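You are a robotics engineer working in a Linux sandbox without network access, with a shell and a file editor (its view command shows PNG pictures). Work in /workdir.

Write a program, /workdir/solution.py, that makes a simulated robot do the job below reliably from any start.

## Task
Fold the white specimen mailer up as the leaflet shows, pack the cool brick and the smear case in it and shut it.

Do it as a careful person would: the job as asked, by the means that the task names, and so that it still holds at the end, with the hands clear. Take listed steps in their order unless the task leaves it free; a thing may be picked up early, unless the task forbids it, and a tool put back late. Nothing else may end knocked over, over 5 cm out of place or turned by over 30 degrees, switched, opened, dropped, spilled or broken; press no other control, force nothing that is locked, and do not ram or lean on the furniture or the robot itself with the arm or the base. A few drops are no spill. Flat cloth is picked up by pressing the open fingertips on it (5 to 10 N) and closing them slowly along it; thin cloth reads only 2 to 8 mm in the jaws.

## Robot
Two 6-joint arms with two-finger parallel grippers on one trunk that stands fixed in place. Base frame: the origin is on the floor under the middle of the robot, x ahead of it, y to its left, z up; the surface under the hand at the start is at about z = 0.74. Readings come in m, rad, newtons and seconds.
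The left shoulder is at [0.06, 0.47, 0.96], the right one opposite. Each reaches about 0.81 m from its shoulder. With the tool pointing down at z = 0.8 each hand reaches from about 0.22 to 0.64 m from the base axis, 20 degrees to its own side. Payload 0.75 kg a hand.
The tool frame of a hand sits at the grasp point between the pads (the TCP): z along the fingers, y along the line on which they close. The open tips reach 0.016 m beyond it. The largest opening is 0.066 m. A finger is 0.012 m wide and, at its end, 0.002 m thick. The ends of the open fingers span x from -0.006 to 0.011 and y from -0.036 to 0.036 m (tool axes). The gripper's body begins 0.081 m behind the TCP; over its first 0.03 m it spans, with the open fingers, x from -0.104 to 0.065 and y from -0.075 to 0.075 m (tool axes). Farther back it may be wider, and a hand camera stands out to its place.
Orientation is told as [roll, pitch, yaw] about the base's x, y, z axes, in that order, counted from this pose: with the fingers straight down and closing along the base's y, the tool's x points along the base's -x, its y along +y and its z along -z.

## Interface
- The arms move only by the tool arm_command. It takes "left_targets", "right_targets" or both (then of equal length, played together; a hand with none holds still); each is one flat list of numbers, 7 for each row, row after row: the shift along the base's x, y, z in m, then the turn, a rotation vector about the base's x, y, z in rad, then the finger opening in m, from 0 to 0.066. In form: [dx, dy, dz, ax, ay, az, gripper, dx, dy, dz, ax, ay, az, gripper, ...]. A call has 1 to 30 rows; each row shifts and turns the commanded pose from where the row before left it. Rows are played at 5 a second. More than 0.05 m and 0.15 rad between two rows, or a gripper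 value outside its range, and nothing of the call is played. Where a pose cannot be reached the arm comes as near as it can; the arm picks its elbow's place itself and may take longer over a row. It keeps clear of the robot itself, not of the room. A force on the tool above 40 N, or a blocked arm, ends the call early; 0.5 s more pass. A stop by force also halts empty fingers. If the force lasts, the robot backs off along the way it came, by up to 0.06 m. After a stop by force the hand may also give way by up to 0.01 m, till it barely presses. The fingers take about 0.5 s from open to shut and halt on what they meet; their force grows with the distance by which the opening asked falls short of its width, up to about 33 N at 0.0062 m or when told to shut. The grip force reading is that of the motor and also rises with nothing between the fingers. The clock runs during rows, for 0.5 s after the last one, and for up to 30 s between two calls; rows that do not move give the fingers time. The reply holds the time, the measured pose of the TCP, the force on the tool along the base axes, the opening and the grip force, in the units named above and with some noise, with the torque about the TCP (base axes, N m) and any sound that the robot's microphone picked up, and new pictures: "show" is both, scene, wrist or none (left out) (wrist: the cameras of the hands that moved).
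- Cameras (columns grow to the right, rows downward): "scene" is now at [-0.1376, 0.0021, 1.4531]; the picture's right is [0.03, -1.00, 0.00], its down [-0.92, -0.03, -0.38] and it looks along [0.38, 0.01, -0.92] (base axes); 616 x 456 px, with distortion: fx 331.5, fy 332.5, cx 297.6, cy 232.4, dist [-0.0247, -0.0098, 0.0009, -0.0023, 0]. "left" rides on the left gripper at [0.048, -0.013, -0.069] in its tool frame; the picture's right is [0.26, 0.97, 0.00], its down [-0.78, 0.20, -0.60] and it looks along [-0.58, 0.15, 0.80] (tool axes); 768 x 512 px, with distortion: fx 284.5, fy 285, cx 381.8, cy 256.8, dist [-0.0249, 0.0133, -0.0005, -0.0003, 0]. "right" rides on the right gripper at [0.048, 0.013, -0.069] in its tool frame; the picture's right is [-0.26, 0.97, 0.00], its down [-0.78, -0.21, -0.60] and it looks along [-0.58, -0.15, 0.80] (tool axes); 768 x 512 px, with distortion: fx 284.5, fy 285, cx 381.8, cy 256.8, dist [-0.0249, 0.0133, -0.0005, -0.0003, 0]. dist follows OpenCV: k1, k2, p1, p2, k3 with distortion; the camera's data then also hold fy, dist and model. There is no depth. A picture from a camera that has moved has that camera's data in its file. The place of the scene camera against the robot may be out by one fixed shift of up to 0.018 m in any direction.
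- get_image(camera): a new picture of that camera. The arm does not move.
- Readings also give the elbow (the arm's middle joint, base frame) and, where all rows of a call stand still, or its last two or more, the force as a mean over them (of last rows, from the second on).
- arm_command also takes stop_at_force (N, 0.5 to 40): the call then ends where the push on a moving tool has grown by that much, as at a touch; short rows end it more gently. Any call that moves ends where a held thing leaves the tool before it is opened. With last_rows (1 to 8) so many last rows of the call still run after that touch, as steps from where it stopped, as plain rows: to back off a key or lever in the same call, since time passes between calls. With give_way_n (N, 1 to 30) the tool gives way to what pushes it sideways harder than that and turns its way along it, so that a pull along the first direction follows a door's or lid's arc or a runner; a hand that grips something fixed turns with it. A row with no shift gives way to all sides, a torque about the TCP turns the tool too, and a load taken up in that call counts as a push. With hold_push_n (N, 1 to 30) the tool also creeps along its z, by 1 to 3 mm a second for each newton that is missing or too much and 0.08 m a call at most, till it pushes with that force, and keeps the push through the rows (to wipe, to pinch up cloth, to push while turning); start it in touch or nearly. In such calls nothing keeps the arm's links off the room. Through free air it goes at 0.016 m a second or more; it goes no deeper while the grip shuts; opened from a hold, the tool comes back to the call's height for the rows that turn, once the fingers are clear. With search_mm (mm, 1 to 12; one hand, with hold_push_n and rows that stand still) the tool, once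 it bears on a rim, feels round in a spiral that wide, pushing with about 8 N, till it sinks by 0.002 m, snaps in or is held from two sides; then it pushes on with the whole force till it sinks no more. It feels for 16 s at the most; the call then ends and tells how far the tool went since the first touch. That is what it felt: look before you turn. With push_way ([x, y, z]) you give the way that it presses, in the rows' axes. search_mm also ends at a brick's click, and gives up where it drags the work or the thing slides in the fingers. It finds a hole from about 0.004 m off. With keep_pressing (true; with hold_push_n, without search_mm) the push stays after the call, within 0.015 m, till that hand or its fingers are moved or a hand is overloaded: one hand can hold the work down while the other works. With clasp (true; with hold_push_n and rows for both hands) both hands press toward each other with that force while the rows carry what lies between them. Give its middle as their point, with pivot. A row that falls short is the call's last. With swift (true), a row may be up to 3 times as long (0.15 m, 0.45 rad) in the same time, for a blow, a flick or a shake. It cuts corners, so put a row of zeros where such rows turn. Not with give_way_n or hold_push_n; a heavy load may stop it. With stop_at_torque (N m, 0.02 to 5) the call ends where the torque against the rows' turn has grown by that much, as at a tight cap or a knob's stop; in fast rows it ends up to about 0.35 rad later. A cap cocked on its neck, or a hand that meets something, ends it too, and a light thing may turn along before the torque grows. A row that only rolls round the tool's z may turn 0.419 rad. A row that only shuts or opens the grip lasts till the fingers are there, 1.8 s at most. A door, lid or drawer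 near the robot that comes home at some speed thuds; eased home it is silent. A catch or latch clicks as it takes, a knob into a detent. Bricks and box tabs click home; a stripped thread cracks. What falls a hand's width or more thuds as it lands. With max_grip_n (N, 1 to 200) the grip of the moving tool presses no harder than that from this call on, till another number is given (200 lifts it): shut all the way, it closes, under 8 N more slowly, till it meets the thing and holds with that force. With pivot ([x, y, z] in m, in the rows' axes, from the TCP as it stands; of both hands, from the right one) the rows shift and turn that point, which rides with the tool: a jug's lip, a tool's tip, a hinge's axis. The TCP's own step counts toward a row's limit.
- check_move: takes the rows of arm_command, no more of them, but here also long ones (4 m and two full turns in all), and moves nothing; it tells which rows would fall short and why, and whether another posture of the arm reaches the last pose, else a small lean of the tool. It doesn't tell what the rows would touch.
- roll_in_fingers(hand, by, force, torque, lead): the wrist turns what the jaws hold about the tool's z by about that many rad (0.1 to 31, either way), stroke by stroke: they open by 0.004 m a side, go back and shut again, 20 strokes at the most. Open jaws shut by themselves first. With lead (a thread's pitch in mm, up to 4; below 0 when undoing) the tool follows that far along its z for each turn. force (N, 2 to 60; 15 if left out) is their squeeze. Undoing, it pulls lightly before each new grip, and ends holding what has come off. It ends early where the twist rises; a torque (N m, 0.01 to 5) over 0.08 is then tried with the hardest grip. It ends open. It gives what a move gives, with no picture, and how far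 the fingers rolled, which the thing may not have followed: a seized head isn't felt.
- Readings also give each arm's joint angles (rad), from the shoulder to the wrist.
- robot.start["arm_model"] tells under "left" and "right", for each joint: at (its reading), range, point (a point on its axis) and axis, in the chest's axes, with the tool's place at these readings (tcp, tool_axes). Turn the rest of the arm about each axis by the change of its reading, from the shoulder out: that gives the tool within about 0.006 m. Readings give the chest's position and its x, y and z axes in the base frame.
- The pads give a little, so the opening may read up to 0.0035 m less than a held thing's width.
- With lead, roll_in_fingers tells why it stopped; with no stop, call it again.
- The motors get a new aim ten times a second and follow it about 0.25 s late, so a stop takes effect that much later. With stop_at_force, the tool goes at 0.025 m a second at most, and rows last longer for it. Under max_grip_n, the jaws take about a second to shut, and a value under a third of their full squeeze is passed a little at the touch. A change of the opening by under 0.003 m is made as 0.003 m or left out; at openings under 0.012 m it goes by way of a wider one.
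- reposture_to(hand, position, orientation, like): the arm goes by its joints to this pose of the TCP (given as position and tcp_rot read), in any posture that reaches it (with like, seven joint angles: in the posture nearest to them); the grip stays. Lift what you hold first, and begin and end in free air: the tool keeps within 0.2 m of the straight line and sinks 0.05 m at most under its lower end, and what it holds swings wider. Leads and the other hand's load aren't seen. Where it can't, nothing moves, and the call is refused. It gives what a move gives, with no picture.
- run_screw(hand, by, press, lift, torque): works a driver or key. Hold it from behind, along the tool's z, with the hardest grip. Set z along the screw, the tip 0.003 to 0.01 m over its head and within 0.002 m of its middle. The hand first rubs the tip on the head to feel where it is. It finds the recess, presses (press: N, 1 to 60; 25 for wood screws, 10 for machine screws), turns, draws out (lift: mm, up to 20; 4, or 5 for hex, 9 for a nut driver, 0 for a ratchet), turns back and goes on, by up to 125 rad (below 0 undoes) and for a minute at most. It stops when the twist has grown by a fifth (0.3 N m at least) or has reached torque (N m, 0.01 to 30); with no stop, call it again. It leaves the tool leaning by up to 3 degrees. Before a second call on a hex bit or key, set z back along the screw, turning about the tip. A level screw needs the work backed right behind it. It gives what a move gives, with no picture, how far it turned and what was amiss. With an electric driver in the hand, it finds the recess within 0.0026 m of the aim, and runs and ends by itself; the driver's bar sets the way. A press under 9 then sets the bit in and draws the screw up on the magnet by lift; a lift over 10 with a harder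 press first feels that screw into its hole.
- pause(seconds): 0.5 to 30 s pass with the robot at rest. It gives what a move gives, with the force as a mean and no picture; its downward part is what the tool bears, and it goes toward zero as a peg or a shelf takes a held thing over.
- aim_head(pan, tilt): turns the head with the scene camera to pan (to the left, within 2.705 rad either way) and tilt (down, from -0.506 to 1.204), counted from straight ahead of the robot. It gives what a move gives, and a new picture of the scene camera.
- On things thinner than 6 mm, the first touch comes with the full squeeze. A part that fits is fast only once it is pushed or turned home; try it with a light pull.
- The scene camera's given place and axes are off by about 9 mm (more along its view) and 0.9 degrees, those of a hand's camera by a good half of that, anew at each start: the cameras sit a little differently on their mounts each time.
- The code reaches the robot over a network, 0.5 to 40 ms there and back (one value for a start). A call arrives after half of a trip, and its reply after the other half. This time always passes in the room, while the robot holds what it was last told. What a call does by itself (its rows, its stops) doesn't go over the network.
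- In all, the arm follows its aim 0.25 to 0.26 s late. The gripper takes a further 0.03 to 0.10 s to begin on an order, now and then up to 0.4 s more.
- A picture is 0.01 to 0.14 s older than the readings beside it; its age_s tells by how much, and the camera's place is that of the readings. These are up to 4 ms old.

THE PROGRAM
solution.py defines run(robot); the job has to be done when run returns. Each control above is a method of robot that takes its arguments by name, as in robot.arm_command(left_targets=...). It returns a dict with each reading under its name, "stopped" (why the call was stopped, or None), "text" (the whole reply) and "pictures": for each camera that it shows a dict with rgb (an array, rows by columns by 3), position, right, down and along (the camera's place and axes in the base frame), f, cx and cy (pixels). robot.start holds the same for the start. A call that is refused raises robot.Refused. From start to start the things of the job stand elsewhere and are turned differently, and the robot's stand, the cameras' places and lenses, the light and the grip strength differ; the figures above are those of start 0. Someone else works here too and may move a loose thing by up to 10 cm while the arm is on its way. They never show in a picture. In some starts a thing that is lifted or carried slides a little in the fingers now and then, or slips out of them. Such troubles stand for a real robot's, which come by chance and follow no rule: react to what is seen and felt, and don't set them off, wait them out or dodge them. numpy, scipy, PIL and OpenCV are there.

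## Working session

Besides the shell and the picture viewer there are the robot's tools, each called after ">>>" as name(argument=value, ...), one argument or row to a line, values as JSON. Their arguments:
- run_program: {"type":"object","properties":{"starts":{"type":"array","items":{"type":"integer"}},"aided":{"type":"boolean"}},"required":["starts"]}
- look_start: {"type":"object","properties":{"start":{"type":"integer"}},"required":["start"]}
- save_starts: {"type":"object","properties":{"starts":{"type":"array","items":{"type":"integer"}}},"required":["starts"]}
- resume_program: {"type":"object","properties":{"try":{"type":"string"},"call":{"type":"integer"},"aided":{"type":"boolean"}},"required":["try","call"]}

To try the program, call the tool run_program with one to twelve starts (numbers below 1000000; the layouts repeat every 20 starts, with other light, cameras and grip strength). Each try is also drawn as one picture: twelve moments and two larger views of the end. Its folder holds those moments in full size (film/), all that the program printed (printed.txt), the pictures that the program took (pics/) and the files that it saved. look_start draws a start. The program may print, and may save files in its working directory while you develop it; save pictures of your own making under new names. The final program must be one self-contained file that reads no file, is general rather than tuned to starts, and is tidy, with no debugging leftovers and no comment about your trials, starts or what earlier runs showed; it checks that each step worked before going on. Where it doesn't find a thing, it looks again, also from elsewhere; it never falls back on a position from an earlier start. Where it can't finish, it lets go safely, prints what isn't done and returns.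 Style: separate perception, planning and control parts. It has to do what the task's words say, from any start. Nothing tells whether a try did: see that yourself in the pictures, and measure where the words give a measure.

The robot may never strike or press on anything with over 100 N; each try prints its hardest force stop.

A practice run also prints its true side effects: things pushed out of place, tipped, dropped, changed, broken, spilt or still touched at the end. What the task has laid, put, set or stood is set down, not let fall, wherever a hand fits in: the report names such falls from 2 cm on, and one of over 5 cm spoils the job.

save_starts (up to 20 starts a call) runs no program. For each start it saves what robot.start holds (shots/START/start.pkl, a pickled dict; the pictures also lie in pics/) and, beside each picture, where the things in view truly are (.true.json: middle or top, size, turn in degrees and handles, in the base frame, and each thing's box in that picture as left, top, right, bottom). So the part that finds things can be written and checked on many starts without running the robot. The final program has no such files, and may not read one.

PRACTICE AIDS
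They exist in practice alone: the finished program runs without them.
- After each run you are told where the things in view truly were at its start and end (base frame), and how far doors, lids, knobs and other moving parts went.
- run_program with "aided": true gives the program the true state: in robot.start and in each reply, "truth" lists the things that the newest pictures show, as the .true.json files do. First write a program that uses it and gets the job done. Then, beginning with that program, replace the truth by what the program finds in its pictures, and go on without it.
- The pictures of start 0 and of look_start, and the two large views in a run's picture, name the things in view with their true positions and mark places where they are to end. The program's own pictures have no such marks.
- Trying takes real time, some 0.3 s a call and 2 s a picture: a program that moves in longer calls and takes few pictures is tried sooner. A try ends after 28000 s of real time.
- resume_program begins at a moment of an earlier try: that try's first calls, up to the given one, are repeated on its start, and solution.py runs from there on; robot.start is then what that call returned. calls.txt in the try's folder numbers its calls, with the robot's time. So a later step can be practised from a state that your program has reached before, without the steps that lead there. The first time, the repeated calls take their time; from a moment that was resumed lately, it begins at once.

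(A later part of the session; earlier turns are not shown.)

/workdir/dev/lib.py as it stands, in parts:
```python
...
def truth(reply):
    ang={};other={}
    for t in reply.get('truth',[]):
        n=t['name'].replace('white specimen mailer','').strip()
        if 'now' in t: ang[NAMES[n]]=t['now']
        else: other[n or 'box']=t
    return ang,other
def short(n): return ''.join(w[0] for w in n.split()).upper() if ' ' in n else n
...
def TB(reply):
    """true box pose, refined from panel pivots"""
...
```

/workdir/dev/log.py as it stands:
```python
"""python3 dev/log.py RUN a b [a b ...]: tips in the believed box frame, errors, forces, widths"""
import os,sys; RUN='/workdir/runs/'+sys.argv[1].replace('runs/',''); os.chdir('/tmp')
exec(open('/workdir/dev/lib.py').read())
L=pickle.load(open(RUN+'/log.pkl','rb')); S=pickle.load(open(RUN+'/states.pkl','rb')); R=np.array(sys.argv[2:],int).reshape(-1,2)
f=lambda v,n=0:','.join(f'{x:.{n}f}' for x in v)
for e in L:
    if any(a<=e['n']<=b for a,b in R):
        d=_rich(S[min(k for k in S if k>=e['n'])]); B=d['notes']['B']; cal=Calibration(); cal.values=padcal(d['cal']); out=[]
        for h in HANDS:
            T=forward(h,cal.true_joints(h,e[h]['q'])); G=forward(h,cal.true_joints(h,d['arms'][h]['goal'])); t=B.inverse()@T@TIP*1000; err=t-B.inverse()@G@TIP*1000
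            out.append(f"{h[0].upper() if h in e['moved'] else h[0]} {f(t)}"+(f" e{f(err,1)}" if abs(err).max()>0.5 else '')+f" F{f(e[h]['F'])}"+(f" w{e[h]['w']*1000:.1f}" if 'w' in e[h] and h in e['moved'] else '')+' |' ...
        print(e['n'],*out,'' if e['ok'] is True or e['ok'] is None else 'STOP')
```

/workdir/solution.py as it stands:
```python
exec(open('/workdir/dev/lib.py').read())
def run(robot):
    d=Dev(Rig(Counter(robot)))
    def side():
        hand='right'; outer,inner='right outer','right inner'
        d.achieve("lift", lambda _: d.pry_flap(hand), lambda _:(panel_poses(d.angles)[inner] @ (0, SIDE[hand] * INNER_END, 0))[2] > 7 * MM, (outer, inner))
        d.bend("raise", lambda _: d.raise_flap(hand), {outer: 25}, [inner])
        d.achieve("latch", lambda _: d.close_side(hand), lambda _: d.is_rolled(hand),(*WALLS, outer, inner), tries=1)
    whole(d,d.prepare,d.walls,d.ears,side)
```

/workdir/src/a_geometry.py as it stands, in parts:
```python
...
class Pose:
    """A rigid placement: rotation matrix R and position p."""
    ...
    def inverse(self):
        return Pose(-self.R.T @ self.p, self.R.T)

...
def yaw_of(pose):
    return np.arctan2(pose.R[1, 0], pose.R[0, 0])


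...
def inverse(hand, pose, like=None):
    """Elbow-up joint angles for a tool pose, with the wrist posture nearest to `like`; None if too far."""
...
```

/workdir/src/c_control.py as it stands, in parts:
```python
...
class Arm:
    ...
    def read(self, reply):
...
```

>>> run_program(
  starts=[302,314],
  aided=true,
)

```text
start 302: the program ran to its end; ended at 991 s after 394 calls; force stops 0; side effects: none; picture: runs/096_start302/film.png
truly, at the start (base frame, m): white specimen mailer middle [0.336, -0.038, 0.741], turned -115.0 degrees; cool brick middle [0.499, 0.292, 0.748], turned -20.0 degrees; white specimen mailer inside top [0.339, -0.04, 0.743], turned -115.0 degrees; smear case middle [0.372, -0.388, 0.748], turned -65.0 degrees; white specimen mailer left front ear middle [0.31, 0.106, 0.741], turned to -0.0 degrees (shut 90.0, open 0.0); white specimen mailer left outer wall middle [0.389, 0.077, 0.741], turned to -0.0 degrees (shut 90.0, open 0.0); white specimen mailer left wall top middle [0.403, 0.106, 0.741], turned to 0.0 degrees (shut 90.0, open 0.0); white specimen mailer right lid wing middle [0.444, -0.209, 0.741], turned to 0.0 degrees (shut 90.0, open 0.0); white specimen mailer left inner wall middle [0.417, 0.135, 0.741], turned to 0.0 degrees (shut 90.0, open 0.0); white specimen mailer right back ear middle [0.361, -0.183, 0.741], turned to 0.0 degrees (shut 90.0, open 0.0); white specimen mailer front wall middle [0.258, -0.002, 0.741], turned to 0.0 degrees (shut 90.0, open 0.0); white specimen mailer left back ear middle [0.462, 0.035, 0.741], turned to 0.0 degrees (shut 90.0, open 0.0); white specimen mailer lid middle [0.489, -0.11, 0.741], turned to -0.0 degrees (shut 90.0, open 0.0); white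 specimen mailer tuck flap middle [0.562, -0.144, 0.741], turned to -0.0 degrees (shut 90.0, open 0.0); white specimen mailer back wall middle [0.413, -0.075, 0.741], turned to -0.0 degrees (shut 90.0, open 0.0); white specimen mailer right inner wall middle [0.255, -0.212, 0.741], turned to 0.0 degrees (shut 90.0, open 0.0)
truly, at the end (base frame, m): white specimen mailer middle [0.419, 0.009, 0.741], turned -89.0 degrees; cool brick middle [0.366, 0.436, 0.748], turned -89.0 degrees; white specimen mailer inside top [0.423, 0.009, 0.743], turned -89.0 degrees; smear case middle [0.372, -0.388, 0.748], turned -65.0 degrees; white specimen mailer left inner wall middle [0.414, 0.201, 0.743], turned to 0.3 degrees (shut 90.0, open 0.0); white specimen mailer left wall top middle [0.415, 0.169, 0.742], turned to -0.3 degrees (shut 90.0, open 0.0); white specimen mailer left lid wing middle [0.505, 0.119, 0.847], turned to -0.1 degrees (shut 90.0, open 0.0); white specimen mailer left front ear middle [0.384, 0.104, 0.77], turned to 88.6 degrees (shut 90.0, open 0.0); white specimen mailer left outer wall middle [0.416, 0.137, 0.742], turned to 0.7 degrees (shut 90.0, open 0.0); white specimen mailer right wall top middle [0.422, -0.086, 0.799], turned to 92.3 degrees (shut 90.0, open 0.0); white specimen mailer right lid wing middle [0.51, -0.097, 0.847], turned to 1.4 degrees (shut 90.0, open 0.0); white specimen mailer right front ear middle [0.389, -0.087, 0.77], turned to 89.5 degrees (shut 90.0, open 0.0); white specimen mailer left back ear middle [0.45, 0.104, 0.77], turned to 92.7 degrees (shut 90.0, open 0.0); white specimen mailer right outer wall middle [0.422, -0.089, 0.771], turned to 89.5 degrees (shut 90.0, open 0.0); white specimen mailer right inner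 wall middle [0.421, -0.082, 0.771], turned to 87.0 degrees (shut 90.0, open 0.0); white specimen mailer right back ear middle [0.454, -0.085, 0.77], turned to 89.5 degrees (shut 90.0, open 0.0)
truly, parts that move: white specimen mailer left front ear turns from 90 (shut) to 0 (open) degrees: -0 at the start, -25.9 to 149.1 on the way, 88.6 at the end; white specimen mailer left outer wall turns from 90 (shut) to 0 (open) degrees: -0 at the start, -3.9 to 2.3 on the way, 0.7 at the end; white specimen mailer left wall top turns from 90 (shut) to 0 (open) degrees: 0 at the start, -0.4 to 1.4 on the way, -0.3 at the end; white specimen mailer right lid wing turns from 90 (shut) to 0 (open) degrees: 0 at the start, -4.8 to 9.5 on the way, 1.4 at the end; white specimen mailer left inner wall turns from 90 (shut) to 0 (open) degrees: 0 at the start, 0 to 2 on the way, 0.3 at the end; white specimen mailer right back ear turns from 90 (shut) to 0 (open) degrees: 0 at the start, -60.3 to 154.6 on the way, 89.5 at the end; white specimen mailer front wall turns from 90 (shut) to 0 (open) degrees: 0 at the start, 0 to 147.5 on the way, 87.5 at the end; white specimen mailer left back ear turns from 90 (shut) to 0 (open) degrees: 0 at the start, -60.3 to 155.7 on the way, 92.7 at the end

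@0 find mailer: 14 strains max 0.7
@51 find cool brick:
@52 find smear case:
@53 set cool brick aside: #55 1mm 2°; z -1.9, #67 2mm 0°;
@67 crease back wall: z -1.0 -0.5, #80 309 18 -15°; z -0.7, #86 310 18 -15° back=0 lid=-0; z 0.5, #97 307 21 -17° back=0 lid=-0; z 0.7, #108 306 22 -17° back=15 lid=-2; #125 307 21 -16° back=38 lid=1;
@125 crease front wall: z -0.9 -0.8, #138 408 4 -1°; z -1.1, #161 410 5 -1° front=34 back=37 lid=2;
@161 fold back wall up: z -1.1, #191 401 4 -4° front=34 back=50 lid=29 c0.82;
@191 fold back wall up AGAIN: z -0.9 -0.3, #203 405 2 -0° c0.83; z -0.8, #226 396 0 -3° front=34 back=88 lid=-28 c0.82;
@226 fold front wall up: z -1.0 -0.6, #239 405 1 -1° c0.81; z -0.9, #258 408 1 -0° front=87 back=87 lid=-29 LFE=-12 LBE=-31 RFE=-12 RBE=-31;
@258 fold left ears in: z -0.0, #280 408 1 -0° front=80 back=80 lid=-30 LFE=86 LBE=92;
@280 fold right ears in: z -1.1, #303 408 1 -0° front=83 back=82 lid=-30 RFE=90 RBE=91;
@303 stand walls upright: z -1.3, #324 410 -1 -0° front=88 back=89 lid=-28;
@324 lift: z -1.0, z 0.5, #342 407 1 0° RO=-2 RI=11 c0.82;
@342 raise: z -1.0, #360 407 1 1° RO=49 RI=14 c0.80;
@360 latch: z -0.8, squared 88/97/37 F15, half 89/98/57 F3, <377 rslip> gripped 90/72/108 F-0, <385 click, click> #392 413 9 1° front=87 back=89 lid=-30 RO=90 RI=99;
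DONE

start 314: the program ran to its end; ended at 870 s after 337 calls; force stops 0; side effects: none; picture: runs/096_start314/film.png
truly, at the start (base frame, m): white specimen mailer middle [0.302, 0.115, 0.741], turned -104.0 degrees; cool brick middle [0.361, 0.418, 0.748], turned -9.0 degrees; white specimen mailer inside top [0.306, 0.114, 0.743], turned -104.0 degrees; smear case middle [0.296, -0.358, 0.748], turned -58.0 degrees; white specimen mailer left inner wall middle [0.347, 0.302, 0.741], turned to 0.0 degrees (shut 90.0, open 0.0); white specimen mailer left wall top middle [0.339, 0.271, 0.741], turned to 0.0 degrees (shut 90.0, open 0.0); white specimen mailer right wall top middle [0.264, -0.04, 0.741], turned to 0.0 degrees (shut 90.0, open 0.0); white specimen mailer right outer wall middle [0.272, -0.009, 0.741], turned to -0.0 degrees (shut 90.0, open 0.0); white specimen mailer left back ear middle [0.412, 0.212, 0.741], turned to 0.0 degrees (shut 90.0, open 0.0); white specimen mailer right inner wall middle [0.257, -0.071, 0.741], turned to 0.0 degrees (shut 90.0, open 0.0); white specimen mailer right back ear middle [0.356, -0.021, 0.741], turned to 0.0 degrees (shut 90.0, open 0.0); white specimen mailer left outer wall middle [0.332, 0.239, 0.741], turned to -0.0 degrees (shut 90.0, open 0.0); white specimen mailer right front ear middle [0.192, 0.018, 0.741], turned to -0.0 degrees (shut 90.0, open 0.0); white specimen mailer left lid wing middle [0.493, 0.181, 0.741], turned to 0.0 degrees (shut 90.0, open 0.0); white specimen mailer right lid wing middle [0.442, -0.03, 0.741], turned to 0.0 degrees (shut 90.0, open 0.0); white specimen mailer back wall middle [0.385, 0.095, 0.741], turned to -0.0 degrees (shut 90.0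, open 0.0)
truly, at the end (base frame, m): white specimen mailer middle [0.403, 0.004, 0.741], turned -89.0 degrees; cool brick middle [0.361, 0.418, 0.748], turned -9.0 degrees; white specimen mailer inside top [0.407, 0.004, 0.743], turned -89.0 degrees; smear case middle [0.296, -0.358, 0.748], turned -58.0 degrees; white specimen mailer left inner wall middle [0.401, 0.196, 0.743], turned to 0.4 degrees (shut 90.0, open 0.0); white specimen mailer left wall top middle [0.402, 0.164, 0.742], turned to -0.4 degrees (shut 90.0, open 0.0); white specimen mailer left lid wing middle [0.492, 0.113, 0.846], turned to -0.0 degrees (shut 90.0, open 0.0); white specimen mailer right wall top middle [0.404, -0.091, 0.8], turned to 83.5 degrees (shut 90.0, open 0.0); white specimen mailer left front ear middle [0.369, 0.098, 0.77], turned to 90.6 degrees (shut 90.0, open 0.0); white specimen mailer left outer wall middle [0.402, 0.131, 0.742], turned to 0.8 degrees (shut 90.0, open 0.0); white specimen mailer right lid wing middle [0.494, -0.103, 0.846], turned to 1.3 degrees (shut 90.0, open 0.0); white specimen mailer right front ear middle [0.372, -0.092, 0.77], turned to 89.5 degrees (shut 90.0, open 0.0); white specimen mailer right outer wall middle [0.405, -0.095, 0.771], turned to 89.5 degrees (shut 90.0, open 0.0); white specimen mailer left back ear middle [0.435, 0.099, 0.77], turned to 90.4 degrees (shut 90.0, open 0.0); white specimen mailer right inner wall middle [0.404, -0.088, 0.772], turned to 95.8 degrees (shut 90.0, open 0.0); white specimen mailer right back ear middle [0.437, -0.091, 0.77], turned to 89.5 degrees (shut 90.0, open 0.0)
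truly, parts that move: white specimen mailer left inner wall turns from 90 (shut) to 0 (open) degrees: 0 at the start, 0 to 1.8 on the way, 0.4 at the end; white specimen mailer left wall top turns from 90 (shut) to 0 (open) degrees: 0 at the start, -0.4 to 1 on the way, -0.4 at the end; white specimen mailer right wall top turns from 90 (shut) to 0 (open) degrees: 0 at the start, 0 to 99.9 on the way, 83.5 at the end; white specimen mailer right outer wall turns from 90 (shut) to 0 (open) degrees: -0 at the start, -0 to 90.5 on the way, 89.5 at the end; white specimen mailer left back ear turns from 90 (shut) to 0 (open) degrees: 0 at the start, -59.9 to 151.9 on the way, 90.4 at the end; white specimen mailer right inner wall turns from 90 (shut) to 0 (open) degrees: 0 at the start, -0.7 to 110.1 on the way, 95.8 at the end; white specimen mailer right back ear turns from 90 (shut) to 0 (open) degrees: 0 at the start, -59.9 to 152 on the way, 89.5 at the end; white specimen mailer left outer wall turns from 90 (shut) to 0 (open) degrees: -0 at the start, -3.6 to 1.6 on the way, 0.8 at the end

@0 find mailer: 14 strains max 0.7
@51 find cool brick:
@52 find smear case:
@53 crease back wall: z -0.5 -0.6, #65 307 27 -15°; z 0.2, #71 307 28 -15° back=0 lid=-0; z 0.3, #82 306 29 -16° back=5 lid=-1; z 0.3, #93 306 29 -16° back=17 lid=-0; #110 306 29 -16° back=37 lid=2;
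@110 crease front wall: z -0.2 -0.6, #123 404 2 -2°; z 0.2, #145 404 6 -3° front=34 back=37 lid=2;
@145 fold back wall up: z -0.4, #172 397 5 -5° front=34 back=86 lid=-28 c0.83;
@172 fold front wall up: z -0.3 -0.7, #184 405 1 -0° c0.82; z 0.0, #203 408 2 -0° front=88 back=86 lid=-30 LFE=-13 LBE=-30 RFE=-13 RBE=-30;
@203 fold left ears in: z -0.2, #225 408 2 -0° front=81 back=79 lid=-30 LFE=89 LBE=89;
@225 fold right ears in: z -0.1, #247 408 2 0° front=85 back=79 lid=-30 RFE=90 RBE=89;
@247 stand walls upright: z -0.4, #267 409 1 -0° front=88 back=88 lid=-29;
@267 lift: z 0.1, z 0.2, #285 408 3 1° RO=-1 RI=9;
@285 raise: z 0.1, #303 407 2 1° RO=49 RI=12 c0.84;
@303 latch: z 0.2, squared 90/100/28 F16, <316 rslip> half 90/99/58 F4, <321 rslip> gripped 90/70/110 F-0, <328 click, click> #335 405 4 1° front=87 back=88 lid=-31 RO=90 RI=98;
DONE
```

```bash
cd /workdir && cat > dev/calls.py <<'E'
"""python3 dev/calls.py RUN pic_from pic_to : calls with picture names"""
import sys,glob,os
run=sys.argv[1]; a,b=map(int,sys.argv[2:4])
pics=[os.path.basename(p)[:-4] for p in sorted(glob.glob(f'/workdir/runs/{run}/pics/*.png')) if not os.path.basename(p).startswith('000')]
k=0; cur=0
for l in open(f'/workdir/runs/{run}/calls.txt'):
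    w=l.split()
    if not w or not w[0].isdigit(): continue
    name=''
    if w[3] in('get_image','aim_head'): name=pics[k]; cur=int(name.split('_')[0]); k+=1
    if a<=cur<=b: print(f"{w[0]}:{w[1]}{'' if w[3]=='arm_command' else ' '+(name or w[3])}",end=' | ')
E
python3 dev/calls.py 095_start314 364 414; echo; echo; sed -n 300,337p runs/096_start314/calls.txt | tr '\n' '|'; python3 dev/log.py 096_start314 309 318
```

```text
328:824.0 364_scene | 329:824.1 365_left | 330:824.1 366_right | 331:842.4 | 332:842.4 368_scene | 333:843.8 | 334:845.4 | 335:848.0 | 336:849.3 | 337:855.9 | 338:856.8 | 339:864.0 | 340:869.2 | 341:870.6 | 342:876.1 pause | 343:882.7 | 344:885.0 | 345:888.5 pause | 346:895.0 | 347:896.9 | 348:898.3 | 349:900.5 | 350:905.3 | 351:906.5 | 352:912.4 | 353:913.4 | 354:914.5 | 355:917.3 | 356:918.9 | 357:924.4 | 358:925.6 | 359:926.9 | 360:929.9 | 361:931.2 | 362:937.0 | 363:937.9 | 364:940.1 | 365:943.4 | 366:944.5 | 367:950.1 | 368:951.0 | 369:953.0 | 370:956.0 | 371:957.3 | 372:959.2 | 373:962.4 | 374:962.5 412_scene | 375:962.5 413_left | 376:962.5 414_right | 377:974.4 | 378:979.6 | 

300 767.0 s arm_command|301 767.1 s get_image|302 767.1 s get_image|303 767.1 s get_image|304 781.8 s arm_command|305 781.8 s get_image|306 783.3 s arm_command|307 784.6 s arm_command|308 787.2 s arm_command|309 788.5 s arm_command|310 795.1 s arm_command|311 796.0 s arm_command|312 802.6 s arm_command|313 808.1 s arm_command|314 813.7 s pause|315 813.7 s get_image|316 821.1 s arm_command|317 823.5 s arm_command|318 827.0 s pause|319 827.0 s get_image|320 833.5 s arm_command|321 835.3 s arm_command|322 836.0 s arm_command|323 837.4 s arm_command|324 837.4 s get_image|325 839.1 s arm_command|326 843.9 s arm_command|327 845.1 s arm_command|328 850.6 s arm_command|329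 851.6 s arm_command|330 853.8 s arm_command|331 856.3 s arm_command|332 859.5 s arm_command|333 859.5 s get_image|334 859.5 s get_image|335 859.6 s get_image|336 866.9 s arm_command|337 869.6 s arm_command|309 l -16,38,5 e-0.4,1.3,0.2 F0,-2,18 | R -10,-217,60 F1,-1,2 w56.1 | 
310 l -16,38,5 e-0.4,1.4,0.1 F-1,-1,19 | R -9,-80,71 e1.7,-4.3,9.4 F-2,-5,2 w55.8 | 
311 l -16,38,5 e-0.4,1.4,0.1 F-1,-1,18 | R -9,-76,63 e2.2,-0.9,1.5 F-4,-3,3 w55.8 | 
312 l -16,38,5 e-0.4,1.4,0.1 F-0,-2,20 | R -7,-83,51 e-2.5,9.1,16.5 F1,-0,2 w42.6 | 
313 l -16,38,5 e-0.4,1.4,0.2 F0,-2,18 | R -7,-91,31 e-2.8,1.2,-3.1 F1,0,17 w50.7 | 
316 l -16,38,5 e-0.3,1.2,0.4 F0,0,4 | R -10,-88,32 e-4.1,2.5,2.9 F1,1,-0 w26.4 | STOP
317 L -16,38,5 e-0.2,1.2,0.2 F1,-3,19 w0.0 | R -9,-89,28 e-2.9,1.1,-0.8 F-3,-2,5 w22.5 | 
```

```bash
cd /workdir && cat > dev/probe.py <<'E'
exec(open('/workdir/dev/lib.py').read())
def run(robot):
    A={};O={}; ims=[]; B=None
    for c in ('scene','left','right'):
        r=robot.get_image(camera=c); a,o=truth(r); A.update(a); O.update(o)
        if 'box' in o and B is None: B=TB(r)
        im=np.asarray(r['pictures'][c]['rgb'])[...,::-1]
        ims.append(cv2.resize(im[130:290,230:410],(576,512),interpolation=cv2.INTER_CUBIC) if c=='scene' else im[::-1,::-1])
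    cv2.imwrite('probe.png',np.hstack(ims))
    print({short(k):v for k,v in A.items()}); print('box',B.p*1000,np.degrees(yaw_of(B)))
    s=robot.start
    for h in HANDS:
        T=Pose(s[h+'_position'],Rotation.from_euler('xyz',s[h+'_tcp_rot']).as_matrix()@FINGERS_DOWN)
        print(h,'tip',(B.inverse()@T@TIP)*1000,'F',s[h+'_contact_force'],'w',s[h+'_width'],'gf',s[h+'_grip_force'])
    print(s['stopped'])
E
cp dev/probe.py solution.py
```

```text
(no output)
```

>>> resume_program(
  try="095_start314",
  call=342,
  aided=true,
)

```text
start 314: the program ran to its end; ended at 876 s after 3 calls; force stops 0; side effects: post box is still touched; post box right inner is still touched; picture: runs/097_start314/film.png
truly, at the start (base frame, m): white specimen mailer middle [0.302, 0.115, 0.741], turned -104.0 degrees; cool brick middle [0.361, 0.418, 0.748], turned -9.0 degrees; white specimen mailer inside top [0.306, 0.114, 0.743], turned -104.0 degrees; smear case middle [0.296, -0.358, 0.748], turned -58.0 degrees; white specimen mailer left inner wall middle [0.347, 0.302, 0.741], turned to 0.0 degrees (shut 90.0, open 0.0); white specimen mailer left wall top middle [0.339, 0.271, 0.741], turned to 0.0 degrees (shut 90.0, open 0.0); white specimen mailer right wall top middle [0.264, -0.04, 0.741], turned to 0.0 degrees (shut 90.0, open 0.0); white specimen mailer right outer wall middle [0.272, -0.009, 0.741], turned to -0.0 degrees (shut 90.0, open 0.0); white specimen mailer left back ear middle [0.412, 0.212, 0.741], turned to 0.0 degrees (shut 90.0, open 0.0); white specimen mailer right inner wall middle [0.257, -0.071, 0.741], turned to 0.0 degrees (shut 90.0, open 0.0); white specimen mailer right back ear middle [0.356, -0.021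, 0.741], turned to 0.0 degrees (shut 90.0, open 0.0); white specimen mailer left outer wall middle [0.332, 0.239, 0.741], turned to -0.0 degrees (shut 90.0, open 0.0); white specimen mailer right front ear middle [0.192, 0.018, 0.741], turned to -0.0 degrees (shut 90.0, open 0.0); white specimen mailer left lid wing middle [0.493, 0.181, 0.741], turned to 0.0 degrees (shut 90.0, open 0.0); white specimen mailer right lid wing middle [0.442, -0.03, 0.741], turned to 0.0 degrees (shut 90.0, open 0.0); white specimen mailer back wall middle [0.385, 0.095, 0.741], turned to -0.0 degrees (shut 90.0, open 0.0)
truly, at the end (base frame, m): white specimen mailer middle [0.403, 0.0, 0.741], turned -90.0 degrees; cool brick middle [0.361, 0.418, 0.748], turned -9.0 degrees; white specimen mailer inside top [0.407, 0.0, 0.743], turned -90.0 degrees; smear case middle [0.356, -0.441, 0.748], turned -90.0 degrees; white specimen mailer right outer wall middle [0.404, -0.1, 0.771], turned to 86.1 degrees (shut 90.0, open 0.0); white specimen mailer right wall top middle [0.404, -0.101, 0.803], turned to 30.6 degrees (shut 90.0, open 0.0); white specimen mailer right inner wall middle [0.404, -0.077, 0.787], turned to 102.9 degrees (shut 90.0, open 0.0); white specimen mailer right front ear middle [0.368, -0.096, 0.773], turned to 88.5 degrees (shut 90.0, open 0.0); white specimen mailer left front ear middle [0.366, 0.095, 0.773], turned to 90.1 degrees (shut 90.0, open 0.0); white specimen mailer front wall middle [0.342, 0.0, 0.77], turned to 80.7 degrees (shut 90.0, open 0.0); white specimen mailer left back ear middle [0.435, 0.095, 0.77], turned to 91.3 degrees (shut 90.0, open 0.0); white specimen mailer left outer wall middle [0.402, 0.128, 0.742], turned to 0.0 degrees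 (shut 90.0, open 0.0); white specimen mailer back wall middle [0.461, 0.001, 0.771], turned to 88.2 degrees (shut 90.0, open 0.0); white specimen mailer right lid wing middle [0.492, -0.107, 0.847], turned to 1.4 degrees (shut 90.0, open 0.0); white specimen mailer left wall top middle [0.402, 0.16, 0.742], turned to -0.4 degrees (shut 90.0, open 0.0); white specimen mailer lid middle [0.492, 0.001, 0.846], turned to -31.3 degrees (shut 90.0, open 0.0)
truly, parts that move: white specimen mailer left inner wall turns from 90 (shut) to 0 (open) degrees: 0 at the start, 0 to 1.6 on the way, 0.3 at the end; white specimen mailer left wall top turns from 90 (shut) to 0 (open) degrees: 0 at the start, -0.4 to 0.9 on the way, -0.4 at the end; white specimen mailer right wall top turns from 90 (shut) to 0 (open) degrees: 0 at the start, 0 to 30.6 on the way, 30.6 at the end; white specimen mailer right outer wall turns from 90 (shut) to 0 (open) degrees: -0 at the start, -0 to 90.5 on the way, 86.1 at the end; white specimen mailer left back ear turns from 90 (shut) to 0 (open) degrees: 0 at the start, -69.7 to 153.2 on the way, 91.3 at the end; white specimen mailer right inner wall turns from 90 (shut) to 0 (open) degrees: 0 at the start, -0.1 to 103.4 on the way, 102.9 at the end; white specimen mailer right back ear turns from 90 (shut) to 0 (open) degrees: 0 at the start, -69.7 to 153.2 on the way, 91.3 at the end; white specimen mailer left outer wall turns from 90 (shut) to 0 (open) degrees: -0 at the start, -3.2 to 1.5 on the way, 0 at the end
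{'RO': 86.1, 'RT': 30.6, 'RI': 102.9, 'RFE': 88.5, 'RBE': 91.3, 'LFE': 90.1, 'front': 80.7, 'LBE': 91.3, 'LO': 0.0, 'back': 88.2, 'RW': 1.4, 'LT': -0.4, 'lid': -31.3}
box [403.4   0.2 740. ] 0.30321771403844905
left tip [-16.58  36.14   4.22] F [1.7, -2.0, 15.5] w 0.0 gf 21.7
right tip [ -1.44 -89.19  36.16] F [-0.2, 1.8, 17.1] w 0.048 gf 7.9
None
```

>>> resume_program(
  try="095_start314",
  call=338,
  aided=true,
)

```text
start 314: the program ran to its end; ended at 857 s after 3 calls; force stops 0; side effects: post box is still touched; post box right inner is still touched; picture: runs/098_start314/film.png
truly, at the start (base frame, m): white specimen mailer middle [0.302, 0.115, 0.741], turned -104.0 degrees; cool brick middle [0.361, 0.418, 0.748], turned -9.0 degrees; white specimen mailer inside top [0.306, 0.114, 0.743], turned -104.0 degrees; smear case middle [0.296, -0.358, 0.748], turned -58.0 degrees; white specimen mailer left inner wall middle [0.347, 0.302, 0.741], turned to 0.0 degrees (shut 90.0, open 0.0); white specimen mailer left wall top middle [0.339, 0.271, 0.741], turned to 0.0 degrees (shut 90.0, open 0.0); white specimen mailer right wall top middle [0.264, -0.04, 0.741], turned to 0.0 degrees (shut 90.0, open 0.0); white specimen mailer right outer wall middle [0.272, -0.009, 0.741], turned to -0.0 degrees (shut 90.0, open 0.0); white specimen mailer left back ear middle [0.412, 0.212, 0.741], turned to 0.0 degrees (shut 90.0, open 0.0); white specimen mailer right inner wall middle [0.257, -0.071, 0.741], turned to 0.0 degrees (shut 90.0, open 0.0); white specimen mailer right back ear middle [0.356, -0.021, 0.741], turned to 0.0 degrees (shut 90.0, open 0.0); white specimen mailer left outer wall middle [0.332, 0.239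, 0.741], turned to -0.0 degrees (shut 90.0, open 0.0); white specimen mailer right front ear middle [0.192, 0.018, 0.741], turned to -0.0 degrees (shut 90.0, open 0.0); white specimen mailer left lid wing middle [0.493, 0.181, 0.741], turned to 0.0 degrees (shut 90.0, open 0.0); white specimen mailer right lid wing middle [0.442, -0.03, 0.741], turned to 0.0 degrees (shut 90.0, open 0.0); white specimen mailer back wall middle [0.385, 0.095, 0.741], turned to -0.0 degrees (shut 90.0, open 0.0)
truly, at the end (base frame, m): white specimen mailer middle [0.403, 0.0, 0.741], turned -90.0 degrees; cool brick middle [0.361, 0.418, 0.748], turned -9.0 degrees; white specimen mailer inside top [0.407, 0.0, 0.743], turned -90.0 degrees; smear case middle [0.356, -0.441, 0.748], turned -90.0 degrees; white specimen mailer right inner wall middle [0.403, -0.066, 0.807], turned to 56.6 degrees (shut 90.0, open 0.0); white specimen mailer right wall top middle [0.404, -0.096, 0.803], turned to 30.5 degrees (shut 90.0, open 0.0); white specimen mailer right outer wall middle [0.404, -0.098, 0.771], turned to 90.5 degrees (shut 90.0, open 0.0); white specimen mailer right front ear middle [0.367, -0.095, 0.773], turned to 90.7 degrees (shut 90.0, open 0.0); white specimen mailer left front ear middle [0.366, 0.095, 0.773], turned to 90.1 degrees (shut 90.0, open 0.0); white specimen mailer front wall middle [0.341, 0.0, 0.77], turned to 79.7 degrees (shut 90.0, open 0.0); white specimen mailer left back ear middle [0.435, 0.094, 0.77], turned to 91.3 degrees (shut 90.0, open 0.0); white specimen mailer left outer wall middle [0.402, 0.127, 0.742], turned to 0.0 degrees (shut 90.0, open 0.0); white specimen mailer back wall middle [0.46, 0.0, 0.771], turned to 88.2 degrees (shut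 90.0, open 0.0); white specimen mailer right lid wing middle [0.492, -0.108, 0.847], turned to 1.4 degrees (shut 90.0, open 0.0); white specimen mailer left wall top middle [0.402, 0.16, 0.742], turned to -0.4 degrees (shut 90.0, open 0.0); white specimen mailer lid middle [0.491, 0.0, 0.846], turned to -31.3 degrees (shut 90.0, open 0.0)
truly, parts that move: white specimen mailer left inner wall turns from 90 (shut) to 0 (open) degrees: 0 at the start, 0 to 1.6 on the way, 0.3 at the end; white specimen mailer left wall top turns from 90 (shut) to 0 (open) degrees: 0 at the start, -0.4 to 0.9 on the way, -0.4 at the end; white specimen mailer right wall top turns from 90 (shut) to 0 (open) degrees: 0 at the start, 0 to 30.5 on the way, 30.5 at the end; white specimen mailer right outer wall turns from 90 (shut) to 0 (open) degrees: -0 at the start, -0 to 90.5 on the way, 90.5 at the end; white specimen mailer left back ear turns from 90 (shut) to 0 (open) degrees: 0 at the start, -69.7 to 153.2 on the way, 91.3 at the end; white specimen mailer right inner wall turns from 90 (shut) to 0 (open) degrees: 0 at the start, -0.1 to 56.6 on the way, 56.6 at the end; white specimen mailer right back ear turns from 90 (shut) to 0 (open) degrees: 0 at the start, -69.7 to 153.2 on the way, 91.3 at the end; white specimen mailer left outer wall turns from 90 (shut) to 0 (open) degrees: -0 at the start, -3.2 to 1.5 on the way, 0 at the end
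{'RI': 56.6, 'RT': 30.5, 'RO': 90.5, 'RFE': 90.7, 'LFE': 90.1, 'front': 79.7, 'RBE': 91.3, 'LBE': 91.3, 'LO': 0.0, 'back': 88.2, 'RW': 1.4, 'LT': -0.4, 'lid': -31.3}
box [403.4   0.  740. ] 0.19247676629930843
left tip [-16.87  36.32   4.11] F [1.3, -1.1, 20.7] w 0.0 gf 22.1
right tip [ -4.52 -79.95  61.96] F [-3.0, -5.0, 2.7] w 0.0558 gf 0.2
None
```

>>> resume_program(
  try="095_start314",
  call=330,
  aided=true,
)

```text
start 314: the program ran to its end; ended at 824 s after 3 calls; force stops 0; side effects: none; picture: runs/099_start314/film.png
truly, at the start (base frame, m): white specimen mailer middle [0.302, 0.115, 0.741], turned -104.0 degrees; cool brick middle [0.361, 0.418, 0.748], turned -9.0 degrees; white specimen mailer inside top [0.306, 0.114, 0.743], turned -104.0 degrees; smear case middle [0.296, -0.358, 0.748], turned -58.0 degrees; white specimen mailer left inner wall middle [0.347, 0.302, 0.741], turned to 0.0 degrees (shut 90.0, open 0.0); white specimen mailer left wall top middle [0.339, 0.271, 0.741], turned to 0.0 degrees (shut 90.0, open 0.0); white specimen mailer right wall top middle [0.264, -0.04, 0.741], turned to 0.0 degrees (shut 90.0, open 0.0); white specimen mailer right outer wall middle [0.272, -0.009, 0.741], turned to -0.0 degrees (shut 90.0, open 0.0); white specimen mailer left back ear middle [0.412, 0.212, 0.741], turned to 0.0 degrees (shut 90.0, open 0.0); white specimen mailer right inner wall middle [0.257, -0.071, 0.741], turned to 0.0 degrees (shut 90.0, open 0.0); white specimen mailer right back ear middle [0.356, -0.021, 0.741], turned to 0.0 degrees (shut 90.0, open 0.0); white specimen mailer left outer wall middle [0.332, 0.239, 0.741], turned to -0.0 degrees (shut 90.0, open 0.0); white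 specimen mailer right front ear middle [0.192, 0.018, 0.741], turned to -0.0 degrees (shut 90.0, open 0.0); white specimen mailer left lid wing middle [0.493, 0.181, 0.741], turned to 0.0 degrees (shut 90.0, open 0.0); white specimen mailer right lid wing middle [0.442, -0.03, 0.741], turned to 0.0 degrees (shut 90.0, open 0.0); white specimen mailer back wall middle [0.385, 0.095, 0.741], turned to -0.0 degrees (shut 90.0, open 0.0)
truly, at the end (base frame, m): white specimen mailer middle [0.403, 0.0, 0.742], turned -90.0 degrees; cool brick middle [0.361, 0.418, 0.748], turned -9.0 degrees; white specimen mailer inside top [0.407, 0.0, 0.743], turned -90.0 degrees; smear case middle [0.356, -0.441, 0.748], turned -90.0 degrees; white specimen mailer right inner wall middle [0.404, -0.147, 0.818], turned to 21.4 degrees (shut 90.0, open 0.0); white specimen mailer right wall top middle [0.404, -0.138, 0.788], turned to 5.3 degrees (shut 90.0, open 0.0); white specimen mailer right front ear middle [0.366, -0.095, 0.773], turned to 90.7 degrees (shut 90.0, open 0.0); white specimen mailer left front ear middle [0.365, 0.095, 0.773], turned to 90.1 degrees (shut 90.0, open 0.0); white specimen mailer left lid wing middle [0.491, 0.109, 0.846], turned to -0.0 degrees (shut 90.0, open 0.0); white specimen mailer right lid wing middle [0.492, -0.108, 0.847], turned to 1.4 degrees (shut 90.0, open 0.0); white specimen mailer right outer wall middle [0.403, -0.117, 0.764], turned to 48.9 degrees (shut 90.0, open 0.0); white specimen mailer left back ear middle [0.435, 0.095, 0.77], turned to 91.3 degrees (shut 90.0, open 0.0); white specimen mailer right back ear middle [0.436, -0.094, 0.77], turned to 91.3 degrees (shut 90.0, open 0.0); white specimen mailer left wall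 top middle [0.402, 0.16, 0.742], turned to -0.4 degrees (shut 90.0, open 0.0); white specimen mailer left outer wall middle [0.402, 0.128, 0.742], turned to 0.0 degrees (shut 90.0, open 0.0); white specimen mailer left inner wall middle [0.402, 0.192, 0.742], turned to 0.3 degrees (shut 90.0, open 0.0)
truly, parts that move: white specimen mailer left inner wall turns from 90 (shut) to 0 (open) degrees: 0 at the start, 0 to 1.6 on the way, 0.3 at the end; white specimen mailer left wall top turns from 90 (shut) to 0 (open) degrees: 0 at the start, -0.4 to 0.9 on the way, -0.4 at the end; white specimen mailer right wall top turns from 90 (shut) to 0 (open) degrees: 0 at the start, 0 to 16.8 on the way, 5.3 at the end; white specimen mailer right outer wall turns from 90 (shut) to 0 (open) degrees: -0 at the start, -0 to 89 on the way, 48.9 at the end; white specimen mailer left back ear turns from 90 (shut) to 0 (open) degrees: 0 at the start, -69.7 to 153.2 on the way, 91.3 at the end; white specimen mailer right inner wall turns from 90 (shut) to 0 (open) degrees: 0 at the start, -0.1 to 43.4 on the way, 21.4 at the end; white specimen mailer right back ear turns from 90 (shut) to 0 (open) degrees: 0 at the start, -69.7 to 153.2 on the way, 91.3 at the end; white specimen mailer left outer wall turns from 90 (shut) to 0 (open) degrees: -0 at the start, -3.2 to 1.5 on the way, 0 at the end
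{'RI': 21.4, 'RT': 5.3, 'RFE': 90.7, 'LFE': 90.1, 'LW': -0.0, 'RW': 1.4, 'RO': 48.9, 'LBE': 91.3, 'RBE': 91.3, 'LT': -0.4, 'LO': 0.0, 'LI': 0.3}
box [402.67  -0.   740.  ] 0.24626248312954185
left tip [-61.31 139.29 175.25] F [3.6, -3.0, -0.5] w 0.066 gf 0.0
right tip [ -64.04 -140.48  174.61] F [2.0, 2.5, -1.9] w 0.066 gf 0.1
None
```

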